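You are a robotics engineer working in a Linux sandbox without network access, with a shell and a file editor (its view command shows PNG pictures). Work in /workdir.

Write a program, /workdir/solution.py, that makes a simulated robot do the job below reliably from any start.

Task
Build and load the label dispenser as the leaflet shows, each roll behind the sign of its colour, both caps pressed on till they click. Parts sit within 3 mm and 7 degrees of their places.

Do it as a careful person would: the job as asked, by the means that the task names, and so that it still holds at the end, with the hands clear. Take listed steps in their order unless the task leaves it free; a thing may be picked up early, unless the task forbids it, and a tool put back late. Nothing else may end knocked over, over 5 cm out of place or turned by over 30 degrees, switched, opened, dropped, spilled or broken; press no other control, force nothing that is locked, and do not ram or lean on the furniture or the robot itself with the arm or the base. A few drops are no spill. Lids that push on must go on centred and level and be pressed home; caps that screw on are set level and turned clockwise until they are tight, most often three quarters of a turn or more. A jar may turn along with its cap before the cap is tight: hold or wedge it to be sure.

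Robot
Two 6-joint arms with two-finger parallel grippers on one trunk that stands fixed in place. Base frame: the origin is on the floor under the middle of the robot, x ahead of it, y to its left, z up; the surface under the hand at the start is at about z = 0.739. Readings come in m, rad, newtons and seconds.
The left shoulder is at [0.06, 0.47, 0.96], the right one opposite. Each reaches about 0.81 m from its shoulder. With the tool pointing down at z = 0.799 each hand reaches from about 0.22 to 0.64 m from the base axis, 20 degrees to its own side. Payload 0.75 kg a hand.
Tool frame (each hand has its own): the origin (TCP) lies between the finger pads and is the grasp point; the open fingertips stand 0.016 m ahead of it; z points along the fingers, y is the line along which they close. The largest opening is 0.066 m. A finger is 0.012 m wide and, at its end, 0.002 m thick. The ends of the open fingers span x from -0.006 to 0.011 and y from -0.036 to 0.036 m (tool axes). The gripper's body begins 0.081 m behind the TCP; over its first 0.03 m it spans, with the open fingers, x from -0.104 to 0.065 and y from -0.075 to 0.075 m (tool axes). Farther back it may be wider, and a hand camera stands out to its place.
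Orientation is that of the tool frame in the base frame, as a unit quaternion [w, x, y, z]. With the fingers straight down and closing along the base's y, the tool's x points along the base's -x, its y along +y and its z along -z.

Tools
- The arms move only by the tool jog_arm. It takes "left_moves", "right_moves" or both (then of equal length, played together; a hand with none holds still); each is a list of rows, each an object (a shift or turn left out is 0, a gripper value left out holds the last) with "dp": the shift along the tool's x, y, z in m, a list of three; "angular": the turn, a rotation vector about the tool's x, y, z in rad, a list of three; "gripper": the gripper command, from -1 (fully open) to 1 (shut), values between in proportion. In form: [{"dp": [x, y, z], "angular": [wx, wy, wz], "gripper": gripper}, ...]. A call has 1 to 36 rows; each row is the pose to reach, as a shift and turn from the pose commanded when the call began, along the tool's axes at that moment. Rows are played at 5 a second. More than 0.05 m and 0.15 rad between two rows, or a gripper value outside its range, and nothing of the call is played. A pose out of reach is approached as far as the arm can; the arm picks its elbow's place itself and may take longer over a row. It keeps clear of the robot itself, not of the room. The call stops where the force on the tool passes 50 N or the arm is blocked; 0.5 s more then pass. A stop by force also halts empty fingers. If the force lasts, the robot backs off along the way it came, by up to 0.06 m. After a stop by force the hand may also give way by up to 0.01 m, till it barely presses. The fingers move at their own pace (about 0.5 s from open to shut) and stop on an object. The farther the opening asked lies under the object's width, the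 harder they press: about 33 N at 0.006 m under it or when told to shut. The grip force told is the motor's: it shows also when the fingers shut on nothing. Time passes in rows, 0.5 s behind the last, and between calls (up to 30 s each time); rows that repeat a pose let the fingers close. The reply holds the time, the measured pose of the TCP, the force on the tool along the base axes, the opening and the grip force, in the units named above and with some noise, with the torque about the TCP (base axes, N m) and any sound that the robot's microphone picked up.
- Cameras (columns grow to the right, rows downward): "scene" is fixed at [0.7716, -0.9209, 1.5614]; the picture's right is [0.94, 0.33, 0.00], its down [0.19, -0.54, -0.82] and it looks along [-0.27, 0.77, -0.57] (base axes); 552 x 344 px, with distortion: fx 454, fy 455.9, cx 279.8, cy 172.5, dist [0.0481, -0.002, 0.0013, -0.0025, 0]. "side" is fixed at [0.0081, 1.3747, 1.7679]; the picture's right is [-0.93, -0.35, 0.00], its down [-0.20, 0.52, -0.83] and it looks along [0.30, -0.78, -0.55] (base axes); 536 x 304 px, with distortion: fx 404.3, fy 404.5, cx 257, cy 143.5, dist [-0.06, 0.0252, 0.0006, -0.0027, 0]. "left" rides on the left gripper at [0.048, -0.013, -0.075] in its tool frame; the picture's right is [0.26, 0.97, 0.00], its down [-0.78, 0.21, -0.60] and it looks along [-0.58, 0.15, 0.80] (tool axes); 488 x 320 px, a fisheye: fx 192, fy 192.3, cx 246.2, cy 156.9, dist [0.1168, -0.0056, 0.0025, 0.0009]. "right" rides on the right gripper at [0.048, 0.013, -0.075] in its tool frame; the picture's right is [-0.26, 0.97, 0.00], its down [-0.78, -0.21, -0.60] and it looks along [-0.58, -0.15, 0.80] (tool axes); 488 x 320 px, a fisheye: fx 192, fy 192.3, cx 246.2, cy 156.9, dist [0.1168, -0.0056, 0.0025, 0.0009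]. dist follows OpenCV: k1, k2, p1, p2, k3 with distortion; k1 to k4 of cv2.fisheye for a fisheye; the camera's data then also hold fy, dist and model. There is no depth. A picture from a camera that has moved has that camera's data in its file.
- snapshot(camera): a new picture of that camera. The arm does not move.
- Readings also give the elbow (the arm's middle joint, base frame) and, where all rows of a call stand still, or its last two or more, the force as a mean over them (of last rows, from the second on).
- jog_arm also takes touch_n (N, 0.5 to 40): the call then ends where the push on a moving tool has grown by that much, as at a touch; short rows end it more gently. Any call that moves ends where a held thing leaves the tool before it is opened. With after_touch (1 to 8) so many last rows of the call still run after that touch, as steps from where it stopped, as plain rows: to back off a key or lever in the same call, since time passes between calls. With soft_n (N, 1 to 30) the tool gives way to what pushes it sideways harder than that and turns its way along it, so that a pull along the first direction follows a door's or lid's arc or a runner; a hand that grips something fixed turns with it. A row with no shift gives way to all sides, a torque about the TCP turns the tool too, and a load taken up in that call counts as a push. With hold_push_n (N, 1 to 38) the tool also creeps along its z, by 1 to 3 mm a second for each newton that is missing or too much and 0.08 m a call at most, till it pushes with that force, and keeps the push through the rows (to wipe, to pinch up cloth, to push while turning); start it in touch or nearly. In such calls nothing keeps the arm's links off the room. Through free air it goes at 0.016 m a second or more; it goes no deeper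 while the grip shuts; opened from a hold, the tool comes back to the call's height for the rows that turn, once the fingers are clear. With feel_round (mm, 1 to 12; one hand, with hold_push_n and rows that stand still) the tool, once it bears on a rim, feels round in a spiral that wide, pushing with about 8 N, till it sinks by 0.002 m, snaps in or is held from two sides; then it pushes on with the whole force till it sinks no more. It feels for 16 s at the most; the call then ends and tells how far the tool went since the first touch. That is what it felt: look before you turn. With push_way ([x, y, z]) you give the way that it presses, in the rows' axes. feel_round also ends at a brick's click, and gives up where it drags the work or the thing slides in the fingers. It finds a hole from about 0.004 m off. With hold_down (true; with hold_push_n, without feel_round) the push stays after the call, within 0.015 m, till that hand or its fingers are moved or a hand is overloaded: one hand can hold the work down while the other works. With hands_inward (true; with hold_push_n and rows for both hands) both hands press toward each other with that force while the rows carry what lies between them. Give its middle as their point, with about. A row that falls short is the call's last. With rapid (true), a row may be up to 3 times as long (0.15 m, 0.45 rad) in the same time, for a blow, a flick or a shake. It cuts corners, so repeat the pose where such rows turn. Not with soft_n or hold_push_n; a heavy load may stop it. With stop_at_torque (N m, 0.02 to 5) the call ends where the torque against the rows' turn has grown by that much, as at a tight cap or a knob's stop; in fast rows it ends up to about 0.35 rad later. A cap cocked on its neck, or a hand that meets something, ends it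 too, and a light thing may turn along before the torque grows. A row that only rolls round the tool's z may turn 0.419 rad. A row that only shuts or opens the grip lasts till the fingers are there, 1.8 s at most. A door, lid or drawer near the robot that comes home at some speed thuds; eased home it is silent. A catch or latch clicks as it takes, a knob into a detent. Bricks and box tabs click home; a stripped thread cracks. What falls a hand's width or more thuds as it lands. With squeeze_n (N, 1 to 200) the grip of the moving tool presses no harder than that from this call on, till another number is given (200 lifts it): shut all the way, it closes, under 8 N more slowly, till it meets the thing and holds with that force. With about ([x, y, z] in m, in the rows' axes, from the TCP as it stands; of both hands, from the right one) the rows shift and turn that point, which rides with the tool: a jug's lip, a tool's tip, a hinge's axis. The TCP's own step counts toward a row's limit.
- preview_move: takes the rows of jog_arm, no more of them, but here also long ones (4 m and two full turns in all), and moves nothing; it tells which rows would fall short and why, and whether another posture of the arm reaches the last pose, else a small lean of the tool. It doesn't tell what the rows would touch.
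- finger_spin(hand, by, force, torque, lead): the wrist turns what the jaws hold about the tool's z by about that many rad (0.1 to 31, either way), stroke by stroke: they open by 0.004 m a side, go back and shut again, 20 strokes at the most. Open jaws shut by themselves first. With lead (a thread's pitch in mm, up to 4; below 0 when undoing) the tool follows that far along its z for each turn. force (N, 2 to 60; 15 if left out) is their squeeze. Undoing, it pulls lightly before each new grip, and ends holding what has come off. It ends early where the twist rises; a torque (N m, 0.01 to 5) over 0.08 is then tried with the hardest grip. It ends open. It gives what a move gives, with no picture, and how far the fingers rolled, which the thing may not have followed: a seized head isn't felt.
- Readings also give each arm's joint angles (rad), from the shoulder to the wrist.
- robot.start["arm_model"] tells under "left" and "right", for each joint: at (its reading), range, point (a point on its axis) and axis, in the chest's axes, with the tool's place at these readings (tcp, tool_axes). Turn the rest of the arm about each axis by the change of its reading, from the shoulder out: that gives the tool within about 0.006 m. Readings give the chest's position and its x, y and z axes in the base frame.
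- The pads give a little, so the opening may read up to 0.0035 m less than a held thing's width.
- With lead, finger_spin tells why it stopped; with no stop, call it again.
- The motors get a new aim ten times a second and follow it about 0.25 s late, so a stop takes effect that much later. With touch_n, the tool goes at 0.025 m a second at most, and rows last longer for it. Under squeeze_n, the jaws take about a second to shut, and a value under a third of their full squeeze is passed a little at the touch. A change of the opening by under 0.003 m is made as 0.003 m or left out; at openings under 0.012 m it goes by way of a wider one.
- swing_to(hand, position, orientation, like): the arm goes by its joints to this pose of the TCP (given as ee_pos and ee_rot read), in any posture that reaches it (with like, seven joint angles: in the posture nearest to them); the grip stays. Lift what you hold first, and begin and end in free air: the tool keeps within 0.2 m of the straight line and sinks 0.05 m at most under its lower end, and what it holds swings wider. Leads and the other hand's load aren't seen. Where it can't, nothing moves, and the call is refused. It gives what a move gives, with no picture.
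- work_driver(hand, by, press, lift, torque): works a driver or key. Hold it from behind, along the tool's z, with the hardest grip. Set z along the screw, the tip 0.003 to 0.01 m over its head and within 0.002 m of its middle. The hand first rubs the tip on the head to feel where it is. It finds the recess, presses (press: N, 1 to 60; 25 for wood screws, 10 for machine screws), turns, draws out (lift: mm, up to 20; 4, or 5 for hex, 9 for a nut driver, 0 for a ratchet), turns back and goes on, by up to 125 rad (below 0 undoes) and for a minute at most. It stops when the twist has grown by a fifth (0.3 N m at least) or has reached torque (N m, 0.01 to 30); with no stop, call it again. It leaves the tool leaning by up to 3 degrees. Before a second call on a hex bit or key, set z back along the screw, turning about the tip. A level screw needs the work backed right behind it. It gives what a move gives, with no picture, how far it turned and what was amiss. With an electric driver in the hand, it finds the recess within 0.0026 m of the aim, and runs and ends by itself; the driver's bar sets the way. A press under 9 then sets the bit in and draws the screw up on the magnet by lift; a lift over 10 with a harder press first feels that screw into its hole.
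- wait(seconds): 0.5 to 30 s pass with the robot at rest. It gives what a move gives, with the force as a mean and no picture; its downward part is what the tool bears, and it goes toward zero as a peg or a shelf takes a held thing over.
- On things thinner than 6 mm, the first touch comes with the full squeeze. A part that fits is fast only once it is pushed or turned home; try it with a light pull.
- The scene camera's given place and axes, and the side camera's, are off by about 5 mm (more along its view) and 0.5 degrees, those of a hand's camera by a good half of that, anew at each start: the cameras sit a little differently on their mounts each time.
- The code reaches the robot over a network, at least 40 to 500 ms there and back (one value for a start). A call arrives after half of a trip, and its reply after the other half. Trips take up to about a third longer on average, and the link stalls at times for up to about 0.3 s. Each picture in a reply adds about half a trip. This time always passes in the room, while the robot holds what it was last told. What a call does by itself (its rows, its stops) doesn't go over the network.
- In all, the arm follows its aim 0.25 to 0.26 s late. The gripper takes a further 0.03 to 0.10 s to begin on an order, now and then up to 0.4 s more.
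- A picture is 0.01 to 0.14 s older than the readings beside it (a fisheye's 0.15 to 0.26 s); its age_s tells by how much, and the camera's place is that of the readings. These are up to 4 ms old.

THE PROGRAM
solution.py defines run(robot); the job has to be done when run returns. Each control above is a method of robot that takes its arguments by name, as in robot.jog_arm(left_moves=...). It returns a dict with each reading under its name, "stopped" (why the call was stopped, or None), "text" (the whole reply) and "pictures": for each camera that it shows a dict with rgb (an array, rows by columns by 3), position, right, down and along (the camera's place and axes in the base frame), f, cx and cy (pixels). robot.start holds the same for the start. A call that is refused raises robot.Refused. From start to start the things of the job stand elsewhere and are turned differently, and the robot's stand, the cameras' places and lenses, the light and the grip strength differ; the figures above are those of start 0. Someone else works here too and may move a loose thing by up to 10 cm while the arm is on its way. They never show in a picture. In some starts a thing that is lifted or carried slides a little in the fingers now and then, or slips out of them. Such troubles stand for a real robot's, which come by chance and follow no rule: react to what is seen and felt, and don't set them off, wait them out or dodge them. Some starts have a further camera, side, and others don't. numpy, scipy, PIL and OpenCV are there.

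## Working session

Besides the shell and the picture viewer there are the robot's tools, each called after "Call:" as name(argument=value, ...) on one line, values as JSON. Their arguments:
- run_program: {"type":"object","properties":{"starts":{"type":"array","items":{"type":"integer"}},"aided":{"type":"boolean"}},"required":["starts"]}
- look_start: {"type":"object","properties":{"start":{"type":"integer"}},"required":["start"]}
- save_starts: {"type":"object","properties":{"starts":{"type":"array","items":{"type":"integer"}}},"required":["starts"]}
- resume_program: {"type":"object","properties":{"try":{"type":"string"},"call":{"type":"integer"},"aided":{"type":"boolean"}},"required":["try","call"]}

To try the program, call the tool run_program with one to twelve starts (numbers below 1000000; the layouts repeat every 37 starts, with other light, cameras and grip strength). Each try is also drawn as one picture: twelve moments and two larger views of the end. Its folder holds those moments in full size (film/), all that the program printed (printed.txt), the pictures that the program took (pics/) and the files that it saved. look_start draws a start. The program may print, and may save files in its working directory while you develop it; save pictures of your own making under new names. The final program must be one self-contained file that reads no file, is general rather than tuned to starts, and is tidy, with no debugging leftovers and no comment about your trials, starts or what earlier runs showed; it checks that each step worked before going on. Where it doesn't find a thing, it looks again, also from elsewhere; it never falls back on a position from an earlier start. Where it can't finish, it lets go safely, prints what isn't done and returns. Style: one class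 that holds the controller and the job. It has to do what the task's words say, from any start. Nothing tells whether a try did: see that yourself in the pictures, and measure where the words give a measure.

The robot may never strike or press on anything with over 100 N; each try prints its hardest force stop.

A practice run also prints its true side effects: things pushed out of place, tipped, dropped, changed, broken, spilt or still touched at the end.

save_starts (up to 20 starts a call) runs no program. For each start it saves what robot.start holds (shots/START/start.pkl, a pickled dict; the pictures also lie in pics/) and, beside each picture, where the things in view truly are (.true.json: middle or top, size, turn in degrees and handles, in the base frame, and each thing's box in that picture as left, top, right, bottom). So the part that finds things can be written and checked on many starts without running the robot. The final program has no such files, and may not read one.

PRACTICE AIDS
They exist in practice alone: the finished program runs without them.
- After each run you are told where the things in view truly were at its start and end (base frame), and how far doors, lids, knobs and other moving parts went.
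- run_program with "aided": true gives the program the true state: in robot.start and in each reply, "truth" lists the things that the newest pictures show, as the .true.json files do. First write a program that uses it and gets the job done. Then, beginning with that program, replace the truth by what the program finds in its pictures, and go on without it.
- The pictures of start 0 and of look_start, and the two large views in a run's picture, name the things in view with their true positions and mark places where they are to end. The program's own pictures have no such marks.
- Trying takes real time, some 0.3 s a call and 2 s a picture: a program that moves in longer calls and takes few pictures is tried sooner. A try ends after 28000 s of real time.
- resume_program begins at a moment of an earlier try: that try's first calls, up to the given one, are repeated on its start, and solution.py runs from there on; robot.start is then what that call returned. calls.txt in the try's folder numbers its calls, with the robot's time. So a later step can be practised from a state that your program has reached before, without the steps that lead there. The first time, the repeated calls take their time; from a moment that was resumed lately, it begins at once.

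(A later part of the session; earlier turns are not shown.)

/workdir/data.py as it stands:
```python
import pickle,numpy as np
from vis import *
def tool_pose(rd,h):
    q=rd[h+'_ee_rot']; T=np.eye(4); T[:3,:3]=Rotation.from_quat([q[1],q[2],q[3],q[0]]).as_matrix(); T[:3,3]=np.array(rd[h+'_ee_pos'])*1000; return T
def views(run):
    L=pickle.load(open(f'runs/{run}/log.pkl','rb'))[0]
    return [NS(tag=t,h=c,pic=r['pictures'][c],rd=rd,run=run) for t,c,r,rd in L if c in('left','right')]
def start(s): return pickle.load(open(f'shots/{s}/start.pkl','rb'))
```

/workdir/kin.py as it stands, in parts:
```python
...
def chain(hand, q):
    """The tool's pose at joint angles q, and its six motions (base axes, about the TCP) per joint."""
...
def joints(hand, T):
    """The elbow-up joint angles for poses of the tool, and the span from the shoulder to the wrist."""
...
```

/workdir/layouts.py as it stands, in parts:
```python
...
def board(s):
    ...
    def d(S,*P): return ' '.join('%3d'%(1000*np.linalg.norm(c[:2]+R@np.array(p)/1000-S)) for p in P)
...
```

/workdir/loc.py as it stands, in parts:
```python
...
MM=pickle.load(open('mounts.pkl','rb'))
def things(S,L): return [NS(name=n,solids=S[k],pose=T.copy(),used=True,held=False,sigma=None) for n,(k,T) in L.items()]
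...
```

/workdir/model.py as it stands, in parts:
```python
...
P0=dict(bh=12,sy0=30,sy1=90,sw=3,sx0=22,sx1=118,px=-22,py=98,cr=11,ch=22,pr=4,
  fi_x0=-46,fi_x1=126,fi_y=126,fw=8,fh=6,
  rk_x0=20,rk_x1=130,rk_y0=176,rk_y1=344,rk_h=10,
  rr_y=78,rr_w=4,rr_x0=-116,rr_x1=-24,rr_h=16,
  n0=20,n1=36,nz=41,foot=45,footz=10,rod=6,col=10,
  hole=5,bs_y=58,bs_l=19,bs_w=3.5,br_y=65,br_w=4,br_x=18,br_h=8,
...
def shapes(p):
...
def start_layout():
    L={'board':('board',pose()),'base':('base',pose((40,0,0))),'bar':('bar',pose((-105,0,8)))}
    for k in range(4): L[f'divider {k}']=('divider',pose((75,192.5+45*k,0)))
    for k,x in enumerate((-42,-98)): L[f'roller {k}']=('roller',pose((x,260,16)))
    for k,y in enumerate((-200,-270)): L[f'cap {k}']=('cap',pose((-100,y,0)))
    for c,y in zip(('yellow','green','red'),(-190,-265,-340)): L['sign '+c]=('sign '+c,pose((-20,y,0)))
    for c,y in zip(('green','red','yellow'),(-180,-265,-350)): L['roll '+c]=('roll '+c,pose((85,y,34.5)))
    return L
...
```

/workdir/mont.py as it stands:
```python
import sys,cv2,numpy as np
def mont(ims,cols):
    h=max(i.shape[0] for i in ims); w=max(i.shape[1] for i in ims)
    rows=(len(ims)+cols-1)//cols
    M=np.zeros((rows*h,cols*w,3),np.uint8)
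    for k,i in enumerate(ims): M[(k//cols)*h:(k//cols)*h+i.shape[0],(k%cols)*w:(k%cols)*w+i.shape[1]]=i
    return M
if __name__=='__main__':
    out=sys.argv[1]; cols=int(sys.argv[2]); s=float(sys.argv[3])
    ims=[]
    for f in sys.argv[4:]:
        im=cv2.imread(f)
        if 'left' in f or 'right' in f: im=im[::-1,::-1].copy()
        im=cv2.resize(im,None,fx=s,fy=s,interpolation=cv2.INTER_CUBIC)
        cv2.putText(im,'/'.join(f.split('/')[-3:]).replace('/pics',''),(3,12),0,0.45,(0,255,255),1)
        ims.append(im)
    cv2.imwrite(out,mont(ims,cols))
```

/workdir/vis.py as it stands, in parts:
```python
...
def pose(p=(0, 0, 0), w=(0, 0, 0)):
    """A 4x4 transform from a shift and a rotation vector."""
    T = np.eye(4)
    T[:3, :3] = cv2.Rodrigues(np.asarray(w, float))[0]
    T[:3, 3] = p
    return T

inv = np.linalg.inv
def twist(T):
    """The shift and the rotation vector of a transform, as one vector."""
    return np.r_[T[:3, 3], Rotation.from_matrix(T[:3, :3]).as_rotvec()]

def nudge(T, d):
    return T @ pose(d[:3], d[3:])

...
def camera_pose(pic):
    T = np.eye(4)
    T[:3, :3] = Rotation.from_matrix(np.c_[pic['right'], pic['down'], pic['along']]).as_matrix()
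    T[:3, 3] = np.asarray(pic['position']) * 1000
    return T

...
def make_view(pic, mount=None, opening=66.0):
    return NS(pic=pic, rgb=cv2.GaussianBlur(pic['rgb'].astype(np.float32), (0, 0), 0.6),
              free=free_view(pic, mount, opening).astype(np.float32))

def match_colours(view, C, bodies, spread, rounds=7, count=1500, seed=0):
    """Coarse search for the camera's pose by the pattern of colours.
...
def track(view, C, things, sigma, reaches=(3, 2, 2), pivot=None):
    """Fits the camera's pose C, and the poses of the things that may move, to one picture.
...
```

Call:
run_program(starts=[3], aided=true)

```text
start 3: the program ran to its end; ended at 291 s after 229 calls; force stops 1, the hardest at 52 N; side effects: none; picture: runs/007_start3/film.png
truly, at the start (base frame, m): divider plate middle [0.493, 0.258, 0.783], turned -94.0 degrees; divider plate middle [0.49, 0.214, 0.783], turned -94.0 degrees; divider plate middle [0.486, 0.169, 0.783], turned -94.0 degrees; divider plate middle [0.483, 0.124, 0.783], turned -94.0 degrees; roller middle [0.315, 0.204, 0.772], turned -94.0 degrees; roller middle [0.371, 0.2, 0.772], turned -94.0 degrees; sticker roll middle [0.46, -0.333, 0.791], turned -94.0 degrees; lane sign middle [0.35, -0.401, 0.773], turned -94.0 degrees; sticker roll middle [0.454, -0.418, 0.791], turned -94.0 degrees; lane sign middle [0.361, -0.251, 0.773], turned -94.0 degrees; sticker roll middle [0.466, -0.248, 0.791], turned -94.0 degrees; lane sign middle [0.356, -0.326, 0.773], turned -94.0 degrees; guide bar middle [0.29, -0.055, 0.77], turned -94.0 degrees; push cap middle [0.28, -0.255, 0.765], turned -94.0 degrees; push cap middle [0.275, -0.325, 0.765], turned -94.0 degrees; dispenser base middle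 [0.434, -0.066, 0.78], turned -94.0 degrees
truly, at the end (base frame, m): divider plate middle [0.493, 0.259, 0.783], turned -94.0 degrees; divider plate middle [0.489, 0.214, 0.783], turned -94.0 degrees; divider plate middle [0.486, 0.169, 0.783], turned -94.0 degrees; divider plate middle [0.483, 0.124, 0.783], turned -94.0 degrees; roller middle [0.316, 0.214, 0.772], turned -94.0 degrees; roller middle [0.371, 0.2, 0.772], turned -94.0 degrees; sticker roll middle [0.46, -0.333, 0.791], turned -94.0 degrees; lane sign middle [0.35, -0.4, 0.773], turned -94.0 degrees; sticker roll middle [0.454, -0.417, 0.791], turned -94.0 degrees; lane sign middle [0.361, -0.25, 0.773], turned -94.0 degrees; sticker roll middle [0.466, -0.248, 0.791], turned -94.0 degrees; lane sign middle [0.355, -0.325, 0.773], turned -94.0 degrees; guide bar middle [0.29, -0.055, 0.77], turned -94.0 degrees; push cap middle [0.28, -0.255, 0.765], turned -94.0 degrees; push cap middle [0.275, -0.324, 0.765], turned -94.0 degrees; dispenser base middle [0.434, -0.065, 0.78], turned -94.0 degrees
swing left 1.8 [ 0.9   -0.1    3.6   -0.006  0.02   0.   ] 1.0]]
swing right 1.6 [7.0e-01 1.4e+00 3.3e+00 6.0e-03 1.8e-02 2.0e-03] 
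swing left 0.8 [ 1.    -0.1    3.8   -0.006  0.02   0.   ] 
left 26 [-75.4 161.8  23.9] [ 0.2 -1.1  3.7]
left 20 [-75.4 162.   18.3] [ 1.4 -1.4  3.8]
left 14 [-74.5 161.8  13.7] [1.3 1.5 8.3]
left 8 [-74.1 161.3  13.7] [-1.8  3.9 17.2]
left 2 [-73.3 160.2  13.5] [-5.1  8.9 26.8]
left -4 [-72.2 158.6  13.4] [-9.7 12.9 35.3]
left 26 [-75.  161.5  24.4] [-0.1 -1.9  3.7]
left 20 [-72.8 162.3  20.1] [0.5 0.8 5.6]
left 14 [-69.9 163.   16.9] [1.7 1.5 9.9]
left 8 [-67.9 163.5  14.9] [-2.9  6.1 17.1]
left 2 [-66.8 161.5  15.1] [-7.3 12.6 27.1]
left -4 [-65.5 159.8  15.1] [-12.3  20.2  36.8]
right 26 [ -75.2 -160.4   25.1] [ 0.7 -0.2  4. ]
right 20 [ -75.2 -160.4   19.2] [0.2 1.3 3.4]
right 14 [ -75.  -160.6   16.7] [-3.1 -2.4 19.1]
right 8 [ -74.8 -160.6   16.6] [-8.3 -7.5 39.6]
right 26 [ -74.  -161.2   25.2] [0.1 0.5 1.7]
right 20 [ -74.3 -161.2   18.9] [-0.4  0.1  3.9]
right 14 [ -72.7 -159.1   18.9] [-7.3 -8.4 18.5]
right 8 [ -71.1 -157.3   19. ] [-12.1 -16.1  30.9]
press stopped in row 3 (right hand): the force on the tool passed its limit at 52 N (the readings are from after the stop); the commanded pose is now the measured one
right 2 [ -68.2 -152.7   20.2] [ 1.3  1.8 -1.6]
```

```bash
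cd /workdir && cat > an4.py <<'EOF'
from kin import *
from data import tool_pose
import pickle
np.set_printoptions(suppress=True,linewidth=200,precision=1)
log,st=pickle.load(open('runs/007_start3/log.pkl','rb'))
for e in log:
    h=e['h']; e['T']=tool_pose(e['rd'],h); e['q']=joints(h,e['T'])[0]; e['qc']=joints(h,e['cmd'])[0]; e['d']=(e['qc']-e['q'])*1000
    e['tau']=chain(h,e['q'])[1].T@np.r_[np.array(e['rd'][h+'_wrist_force'])/1000,e['rd'][h+'_ft_torque']]
for h in ('left','right'):
    L=[e for e in log if e['h']==h]
    for i,e in enumerate(L):
        if e['tag']=='+':
            up=(e['d']+L[i+3]['d'])/2; dn=(L[i+1]['d']+L[i+2]['d'])/2
            print(h[0],np.round(e['qc'],1),'c',((up+dn)/2).round().astype(int),'w',((up-dn)/2).round().astype(int))
    for e in L:
        if e['tag']=='press': print(e['d'].round().astype(int),e['tau'])
EOF
python3 an4.py
```

```text
l [ 0.4  0.2  2.1  0.8  0.7 -0.4] c [  0 -15  -8   1  -4  -1] w [ 1 10  4  3  4  0]
l [ 1.1  0.7  1.2 -0.6  1.1  1.3] c [  1 -20 -12  -4   2   0] w [ 2 16  4  4  7  0]
l [0.7 0.3 1.8 0.2 1.  0.3] c [ -1 -18  -5   4  -1  -3] w [ 2 12  6  1  2  4]
l [ 1.2  0.6  1.2 -0.3  1.1  2.5] c [  1 -20  -9  -2   0   0] w [ 2 17  1  3  6  2]
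l [0.7 0.6 1.3 0.1 1.3 1.8] c [  0 -21  -8  -1   0   1] w [ 2 13  7  1  2  1]
l [ 1.1  0.7  1.2 -0.2  0.7  2.3] c [ -2 -26  -4   4  -4  -5] w [ 2 14  8  1  1  3]
l [ 1.2  0.4  1.7 -0.5  1.   2.4] c [  0 -18  -4  -1  -3   1] w [ 3 14  4  2  6  3]
l [ 1.   0.7  1.2 -0.2  0.9  1.7] c [  0 -20 -12   0   1  -1] w [ 1 14  8  0  2  5]
l [0.7 0.1 2.1 0.5 0.8 1.1] c [  0 -12  -7   4  -2  -5] w [ 1 11  6  3  5 -2]
l [ 1.3  0.6  1.5 -0.9  0.6  1.8] c [  0 -21  -8   0  -2  -3] w [ 1 14  7  2  3  0]
l [ 1.3  0.8  1.2 -0.7  0.7  1.1] c [ -1 -20 -12  -1   0   0] w [ 1 16  4  4  4 -1]
l [0.7 0.2 2.  0.7 0.7 0.2] c [ -1 -17  -5   5   0  -3] w [ 3 13  5 -1  3  7]
l [ 1.   0.8  1.1 -0.5  1.2  2.2] c [ -1 -22 -10  -2   2  -4] w [ 1 17  3  5  5 -1]
l [ 0.8  0.3  2.  -0.6  0.6  0.4] c [ -2 -15  -9   2  -3  -5] w [ 2 11  6  3  3 -2]
[ 1 -6  3  2 -8  0] [ 0.3 -1.6 -1.   0.   0.1 -0. ]
[ 1 -5  2  2 -9  0] [-0.1 -1.8 -1.4 -0.2 -0.1 -0.1]
[  3  -2   3   2 -10   1] [-0.9 -3.5 -1.6 -0.3  0.3 -0. ]
[  2  10   5   3 -21   1] [-0.4 -6.7 -2.  -0.2  1.2 -0. ]
[  2  24   3   4 -24  -5] [ -0.5 -10.   -1.8  -0.3   2.3  -0. ]
[  2  38   1   2 -24  -3] [  0.1 -12.8  -1.4  -0.    3.5  -0. ]
[  2  -3   2 -21  -7  18] [ 0.4 -1.7 -1.4  0.  -0.2  0.1]
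[  8   1   0 -15  -2  18] [-0.5 -2.2 -1.  -0.1  0.2  0. ]
[ 14   7   1 -18  -1  24] [-1.2 -4.1 -2.1 -0.2  0.3  0.1]
[ 16  16   1 -20  -6  24] [-0.8 -6.4 -1.5 -0.1  0.5  0.1]
[ 15  30   0 -19  -7  21] [-0.9 -9.4 -0.7 -0.   1.2  0.1]
[ 15  44  -1 -29  -8  35] [ -1.2 -12.2   0.6   0.    1.9   0. ]
r [ 1.   0.8  0.9 -0.2  1.4  0.6] c [ -2 -24  -8   0  -3  -1] w [ 2 17  0  3  4  4]
r [ 0.9  0.7  1.1 -0.1  1.4  0.9] c [ -1 -23  -5  -2   0   1] w [ 1 16  2  1  3  4]
r [ 0.7  0.2  2.  -0.2  0.7  0.1] c [ -1 -14  -7   1  -5  -3] w [ 1 10  6  5  2  0]
r [ 0.8  0.7  1.1 -0.1  1.4  1.6] c [  0 -22  -5   0   0  -1] w [ 1 18 -2  4  7  2]
r [ 1.   0.5  1.6 -0.5  0.8  1.3] c [  0 -17 -12   1   1  -4] w [ 2 13  5  2  5  2]
r [ 0.5 -0.1  2.3 -0.   0.7  0.3] c [ -1 -11  -8   1  -2  -3] w [ 5 10  4 -4  5  8]
r [ 1.1  0.4  1.7 -0.1  1.   1.4] c [  2 -18  -7   0  -1   2] w [ 1 12  7  4  2  1]
r [ 0.7  0.3  1.9  0.2  0.8 -0.3] c [  2 -17  -8  -2  -1   4] w [ 2 12  4  2  3  4]
r [0.6 0.4 1.7 0.6 0.9 0.9] c [ -1 -17  -8   6  -1  -5] w [ 2 14  4  0  4  3]
r [ 0.7  0.1  2.1 -0.1  0.8  2. ] c [  0 -12  -9   4   0  -5] w [ 1 11  4  0  3  1]
r [ 0.6 -0.4  2.6 -0.3  0.6  0.6] c [ 6 -3 -9 -7 -1 11] w [ 0  4  4  8  5 -7]
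r [ 1.1  0.2  2.3 -1.4  0.6  1.8] c [  2  -7 -10  -5   2   2] w [ 4 10  4  3  6  0]
r [ 0.5  0.4  1.8  0.7  0.9 -0.3] c [  1 -15  -9   2   1   1] w [ 2 14  4  4  5  1]
r [ 0.9  0.4  1.8 -0.6  0.5  1.8] c [  2 -18  -7  -5  -2   3] w [ 2 13  4  5  5 -3]
[ 0 -4  2  0 -4  2] [-0.1 -1.3 -0.7 -0.2  0.2 -0.1]
[ 0 -4  3  0 -5  2] [ 0.3 -1.1 -0.8  0.   0.1 -0. ]
[  2   7   2  -3 -13   6] [ 0.2 -5.7 -1.4  0.   1.1 -0. ]
[  3  23   2  -5 -28   9] [  0.3 -11.3  -1.6   0.1   2.9  -0.1]
[ 4 -3  1 -9 -1  8] [-0.1 -0.7 -0.6  0.1  0.2  0.1]
[  4  -3  -1  12   0 -13] [-0.  -1.3 -0.7  0.1  0.2  0.1]
[ 5 15 -2  6  2 -3] [-0.2 -4.3  1.4  0.2  0.2  0.1]
[  4  33  -3 -14   0  15] [-0.9 -7.   3.   0.3  0.6  0.1]
[  4  51   3 -29   2  36] [ 0.1  0.1 -0.7 -0.1  0.2 -0.1]
```

```bash
cd /workdir && cat > an5.py <<'EOF'
from loc import *
from kin import *
import json
P=dict(P0); P.update(json.load(open('P.json'))); P['rod']=6; S=shapes(P)
log,st=pickle.load(open('runs/007_start3/log.pkl','rb'))
c,a=board(3); W=pose(c*1000,(0,0,a)); out=[]
for e in log:
    if 'pic' not in e: continue
    h=e['h']; M=MM[(3,h)]; T=camera_pose(e['pic'])@inv(inv(tool_pose(st,h))@camera_pose(st['pictures'][h])); C0=inv(W)@T@M
    view=make_view(e['pic'],M,e['rd'][h+'_gripper_width']*1000); Th=things(S,start_layout())
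    C,sc=match_colours(view,C0,[(t.solids,t.pose) for t in Th],lambda z:nudge(C0,z*[8,8,8,.06,.06,.06]))
    C,cov=track(view,C,Th,[4,4,4,.03,.03,.03],(10,3,2,2))
    true=W@C@inv(M); d=twist(inv(T)@true)
    print(h[0],e['tag'],round(sc,2),len(view.debug[1]),view.debug[1].mean().round(2),d[:3].round(1),(d[3:]*1000).round(),e['rd'][h+'_wrist_force'][2],joints(h,T)[0].round(1))
    out.append(NS(h=h,tag=e['tag'],T=T,V=C@inv(M),cov=cov,M=M,match=view.debug[1].mean(),n=len(view.debug[1]),F=e['rd'][h+'_wrist_force'][2],W=W))
pickle.dump(out,open('an5.pkl','wb'))
EOF
python3 an5.py
```

```text
l go 0.81 1427 0.67 [-5.6  3.4 -7.6] [  16.  -59. -121.] 2.1 [ 0.4  0.2  2.1  0.8  0.7 -0.4]
l go 0.86 982 0.78 [ 4.7  0.3 -2.7] [  42.   44. -105.] 0.9 [ 1.   0.7  1.2 -0.6  1.1  1.3]
l go 0.8 1687 0.7 [-1.1 -3.5 -5.2] [  59.  -23. -113.] -2.9 [0.7 0.3 1.8 0.2 0.9 0.3]
l go 0.83 1275 0.76 [ 4.5  3.  -5.2] [ -23.   59. -107.] -0.8 [ 1.2  0.6  1.2 -0.3  1.1  2.5]
l go 0.76 1305 0.49 [ 3.3  0.7 -5.2] [ 21.  67. -98.] -0.1 [0.7 0.6 1.2 0.1 1.2 1.8]
l go 0.83 1369 0.75 [ 1.8 -1.7 -7.1] [   7.   45. -123.] 1.5 [ 1.1  0.7  1.2 -0.2  0.7  2.3]
l go 0.84 996 0.77 [ 6.   5.3 -3.9] [ -17.   60. -111.] -4.0 [ 1.2  0.4  1.7 -0.5  1.   2.3]
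l go 0.84 1218 0.73 [ 2.5 -0.9 -6.2] [  29.   48. -113.] -0.1 [ 1.   0.6  1.2 -0.2  0.9  1.7]
l go 0.82 1146 0.73 [-0.1 -4.2 -6.6] [  56.   16. -121.] -1.9 [0.7 0.1 2.1 0.5 0.7 1.1]
l go 0.89 1149 0.84 [ 1.5  0.6 -5.4] [  19.   32. -127.] 2.8 [ 1.3  0.6  1.5 -0.9  0.5  1.8]
l go 0.87 979 0.85 [ 0.9 -1.5 -5. ] [  40.   13. -121.] 0.3 [ 1.3  0.7  1.2 -0.7  0.7  1. ]
l go 0.81 1572 0.72 [-5.4 -2.5 -7.4] [  48.  -37. -121.] -4.3 [0.7 0.2 1.9 0.7 0.7 0.2]
l go 0.82 1037 0.72 [ 3.   3.4 -3.3] [  -9.   62. -103.] -0.5 [ 1.   0.7  1.1 -0.5  1.2  2.2]
l go 0.86 897 0.7 [ 2.5 -1.6 -5. ] [  34.  -19. -127.] -2.8 [ 0.8  0.2  1.9 -0.6  0.6  0.4]
l go 0.78 989 0.86 [ 2.6 -4.4 -4.3] [  61.   18. -113.] 3.5 [ 0.9  0.6  1.6 -0.   0.9  0.9]
l press 0.8 909 0.83 [ 2.2 -4.5 -3.9] [  60.   17. -114.] 3.8 [ 0.9  0.6  1.6 -0.   0.9  0.9]
l press 0.79 867 0.81 [ 2.5 -4.5 -4. ] [  60.   15. -115.] 26.8 [ 0.9  0.6  1.6 -0.   0.9  0.9]
l press 0.79 858 0.83 [ 2.6 -4.2 -4.3] [  59.   15. -116.] 35.3 [ 0.9  0.6  1.6 -0.   0.9  0.9]
l go 0.77 934 0.81 [ 2.6 -4.5 -3.9] [  61.   16. -113.] -6.1 [ 0.9  0.6  1.6 -0.   0.9  0.9]
l go 0.79 1024 0.77 [ 1.7 -1.8 -4.9] [  34.   13. -134.] 4.3 [ 1.   0.4  2.  -0.6  0.3  1.5]
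l press 0.74 822 0.64 [ 1.8 -1.7 -4.6] [  32.   14. -133.] 5.6 [ 1.   0.5  2.  -0.7  0.3  1.6]
l press 0.72 748 0.72 [ 3.2 -1.2 -5.2] [  29.   18. -135.] 27.1 [ 1.   0.5  2.  -0.9  0.2  1.7]
l press 0.69 750 0.73 [ 3.2 -1.3 -5.1] [  28.   18. -134.] 36.8 [ 1.   0.5  2.  -0.9  0.2  1.8]
l go 0.72 955 0.75 [ 1.8 -1.5 -5.2] [  34.   14. -135.] -8.1 [ 1.   0.5  2.  -0.6  0.3  1.5]
r go 0.86 978 0.84 [ 0.9  2.2 -0.5] [ -3. -15.   4.] -1.2 [ 0.9  0.8  0.9 -0.2  1.4  0.6]
r go 0.87 1210 0.68 [-2.2  1.5  0.1] [-8.  1.  7.] -2.9 [ 0.9  0.7  1.1 -0.2  1.4  0.8]
r go 0.77 759 0.64 [ 2.9  5.1 -2.4] [ 15. -34.  -2.] -2.2 [ 0.7  0.1  2.  -0.2  0.7  0.1]
r go 0.86 912 0.83 [ 1.4  0.9 -1. ] [-11.  -2.   4.] -1.0 [ 0.8  0.7  1.1 -0.1  1.3  1.6]
r go 0.88 1070 0.79 [ 2.   2.3 -1.5] [-10. -10.   2.] -2.5 [ 1.   0.5  1.5 -0.5  0.8  1.3]
r go 0.78 1048 0.82 [ 0.1  1.4 -1. ] [  1. -19.   3.] -1.3 [ 0.5 -0.1  2.2 -0.1  0.7  0.3]
r go 0.85 1423 0.87 [ 2.4  2.  -0.6] [-9. -6.  3.] 0.0 [ 1.1  0.4  1.7 -0.1  0.9  1.4]
r go 0.76 1210 0.71 [-0.3  1.2 -0.5] [  5. -13.   3.] -1.9 [ 0.7  0.3  1.8  0.2  0.8 -0.3]
r go 0.84 1014 0.85 [ 0.1  0.9 -0.8] [-6. -7.  5.] 0.3 [0.5 0.4 1.7 0.5 0.8 0.9]
r go 0.78 914 0.59 [ 0.9  1.1 -1.5] [-10.   6.   5.] -2.4 [ 0.6  0.1  2.1 -0.1  0.8  1.9]
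r go 0.79 931 0.84 [-1.   1.6 -2.1] [ -5. -10.   2.] 0.6 [ 0.6 -0.4  2.6 -0.3  0.5  0.6]
r go 0.87 1154 0.73 [ 1.5  3.4 -1.8] [-10.  -2.   3.] 2.2 [ 1.1  0.1  2.3 -1.4  0.6  1.8]
r go 0.84 1293 0.64 [ 1.4 -1.4  2.6] [ -6. -25.  -3.] -0.2 [ 0.5  0.3  1.8  0.6  0.9 -0.3]
r go 0.87 537 0.91 [ 2.6  1.5 -2.1] [-14.  -3.   1.] 0.9 [ 0.9  0.4  1.8 -0.6  0.5  1.7]
r go 0.81 721 0.92 [ 0.8  1.8 -0.4] [-6. -6.  2.] 4.0 [0.8 0.3 2.1 0.  0.7 0.9]
r press 0.84 611 0.92 [ 0.6  1.7 -0.2] [-6. -7.  3.] 3.4 [0.8 0.4 2.1 0.  0.7 0.9]
r press 0.83 597 0.92 [ 1.   1.7 -0.1] [-7. -7.  3.] 39.6 [0.8 0.4 2.1 0.  0.7 0.9]
r go 0.8 642 0.91 [ 0.6  1.8 -0.3] [-6. -7.  3.] -5.8 [0.8 0.4 2.1 0.  0.7 0.9]
r go 0.83 759 0.9 [ 3.2  2.2 -0.9] [-8.  4.  3.] 2.5 [ 0.9  0.2  2.4 -1.2  0.2  2.1]
r press 0.79 667 0.85 [ 4.1  1.8 -1. ] [-6.  7.  2.] 3.9 [ 0.9  0.3  2.4 -1.7  0.2  2.6]
r press 0.78 668 0.87 [ 4.6  2.6 -1.2] [-6.  6. -3.] -1.6 [ 0.9  0.3  2.4 -2.   0.2  2.9]
r go 0.85 863 0.88 [ 3.1  2.2 -1.2] [-8.  4.  2.] -5.0 [ 0.9  0.2  2.4 -1.3  0.2  2.2]
```

```bash
cd /workdir && cat > an6.py <<'EOF'
from kin import *
import pickle
from scipy.optimize import least_squares
np.set_printoptions(suppress=True,linewidth=200,precision=1)
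O=[o for o in pickle.load(open('an5.pkl','rb')) if o.match>.69]
def pred(o,x,flex):
    k=6+22*(o.h=='right'); p=x[k:k+22]; q=joints(o.h,o.T)[0]
    T,J=chain(o.h,q); lever=(J[2]+np.cross(J[3:].T,-110*T[:3,2])[:,2])/300
    return inv(nudge(O[0].W,x[:6]))@pose(p[18:21])@nudge(chain(o.h,q+p[:6]+flex*p[6:12]*lever)[0],p[12:18])
for name,flex,ts,sh in (('offsets',0,1e-3,1e-3),('+tool',0,1,1e-3),('+shoulder',0,1,1),('+flex',1,1,1),('flex,no shoulder',1,1,1e-3)):
    sig=np.r_[[5,5,5,.003,.003,.02],np.tile(np.r_[[.02,.02,.02,.05,.05,.07],[.01]*6,np.array([1.5,1.5,1.5,.006,.006,.006])*ts,[2*sh]*3,1],2)]
    def res(z):
        R=np.array([twist(inv(pred(o,z*sig,flex))@o.V) for o in O]); return np.r_[(R/[.5,.5,.5,.003,.003,.003]).ravel(),z]
    r=least_squares(res,np.zeros(len(sig)),loss='soft_l1',max_nfev=15); x=r.x*sig
    R=np.array([twist(inv(pred(o,x,flex))@o.V) for o in O])*[1,1,1,1e3,1e3,1e3]
    print(name,'rms',np.sqrt((R**2).mean(0)).round(2),'W',x[:6]*[1,1,1,1e3,1e3,1e3])
    for k in (6,28): print('   ',x[k:k+6]*1e3,x[k+6:k+12]*1e3,x[k+12:k+18]*[1,1,1,1e3,1e3,1e3],x[k+18:k+21])
EOF
time python3 an6.py
```

```text
offsets rms [0.7 0.5 0.4 1.5 2.8 1.2] W [ 5.3 -1.7  0.5  0.4 -2.2 -2.8]
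    [-16.3 -14.    9.   61.3 -35.2  57.1] [0. 0. 0. 0. 0. 0.] [-0.  0. -0. -0.  0. -0.] [-0.  0.  0.]
    [-5.6 -0.9 -1.4 -4.  -9.6  2.5] [-0.  0.  0. -0.  0. -0.] [ 0. -0. -0. -0. -0.  0.] [-0. -0. -0.]
+tool rms [0.4 0.4 0.3 1.5 2.2 1.2] W [ 6.  -1.7  1.9  2.1 -4.6 -5.4]
    [-16.4  -8.4   2.1  57.6 -35.2  56. ] [-0.  0. -0.  0.  0. -0.] [-0.4  0.7 -2.5 -1.7  2.2 -0.3] [-0.  0.  0.]
    [-6.7 -1.3 -2.7 -3.  -9.1  3.1] [ 0. -0. -0. -0. -0.  0.] [ 0.2 -0.1 -0.7 -0.4 -3.4  0. ] [-0. -0. -0.]
+shoulder rms [0.2 0.3 0.3 1.1 2.2 1.3] W [ 5.6 -1.1  1.   4.4 -4.3 -5.6]
    [-14.9  -2.4  -1.9  57.2 -35.3  57.1] [-0.  0.  0.  0.  0.  0.] [-0.3  0.5 -1.8 -2.4  1.1 -0.3] [-0.3  1.8  1.7]
    [-4.7 -2.5 -4.5 -2.3 -9.   4.8] [ 0.  0. -0. -0. -0.  0.] [ 0.3  0.5 -0.6  0.2 -2.   0. ] [-0.3 -1.4 -2.1]
+flex rms [0.2 0.3 0.2 1.1 2.1 1.1] W [ 5.7 -1.2  0.6  3.9 -4.2 -5.9]
    [-15.    3.6  -6.9  57.7 -35.9  56.6] [ 0.   2.6 -4.1  2.4  2.1  0. ] [-0.2  0.5 -1.7 -2.2  1.1 -0.3] [-0.3  2.1  1.9]
    [-4.8  1.4 -6.1 -2.2 -8.9  5.1] [-0.   1.3 -0.4 12.1  2.6  0. ] [ 0.3  0.6 -0.8  0.1 -2.5  0. ] [-0.3 -1.6 -2.2]
flex,no shoulder rms [0.4 0.4 0.3 1.4 2.2 1.1] W [ 6.1 -1.5  1.9  2.5 -4.7 -5.4]
    [-16.6  -8.2   2.1  57.7 -34.9  55.7] [-0.  -0.1  0.2  3.9  6.5 -0. ] [-0.4  0.7 -2.6 -1.9  1.9 -0.3] [-0.  0.  0.]
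    [-6.7  1.5 -4.  -3.  -9.   3.2] [ 0.   1.4 -0.6  4.4  3.1 -0. ] [ 0.2 -0.1 -0.8 -0.9 -3.7  0. ] [-0. -0. -0.]
real	0m45.565s
user	0m50.743s
sys	0m0.084s
```

```bash
cd /workdir
mkdir -p old && cp vis.py kin.py model.py loc.py old/ && mv an3*.py an3.pkl an4.py an5.py an6.py ba.py exp2.py exp3.py exp4.py fitfinger.py t1.py loc.py model.py old/ && python3 - <<'EOF'
from layouts import *
for s in range(37):
    c,a=board(s); R=np.array([[np.cos(a),-np.sin(a)],[np.sin(a),np.cos(a)]])
    for t in things(s):
        p=np.r_[((np.array(t['centre'][:2])-c[:2])@R*1000).round(),round((t['centre'][2]-c[2])*1000)]
        yaw=(t['yaw']+90-np.degrees(a)+90)%180-90
        if 'roll' in t['name'] and 'er' != t['name'][-2:]:
            if abs(p[0]-85)>2 or min(abs(p[1]+np.array([180,265,350])))>2 or abs(yaw)>2 or abs(p[2]-34.5)>2: print(s,'roll',p,round(yaw),t.get('tilt'))
        if 'cap' in t['name']:
            if abs(p[0]+100)>2 or min(abs(p[1]+np.array([200,270])))>2 or abs(p[2]-9)>2: print(s,'cap',p,round(yaw),t.get('tilt'))
        if 'base' in t['name'] and (abs(p[0]-40)>1 or abs(p[1])>1 or abs(yaw)>1): print(s,'base',p,yaw)
        if t['name']=='roller' and (min(abs(p[0]+np.array([42,98])))>2 or abs(p[1]-260)>2): print(s,'roller',p,yaw)
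EOF
```

```text
2 cap [-114. -183.    9.] -25 0
2 cap [-113. -262.    9.] 6 0
4 cap [-108. -259.    9.] -76 0
5 cap [-109. -180.    9.] -10 0
9 roll [  86. -369.   35.] 0 1
12 cap [-119. -267.    9.] -54 0
13 cap [-119. -192.    9.] 13 0
14 cap [ -84. -204.    9.] 52 0
14 cap [ -80. -254.    9.] 41 0
16 roll [  85. -255.   35.] -11 4
17 cap [ -83. -180.    9.] -15 0
26 cap [ -93. -188.    9.] 9 0
36 cap [ -93. -260.    9.] 87 0
```

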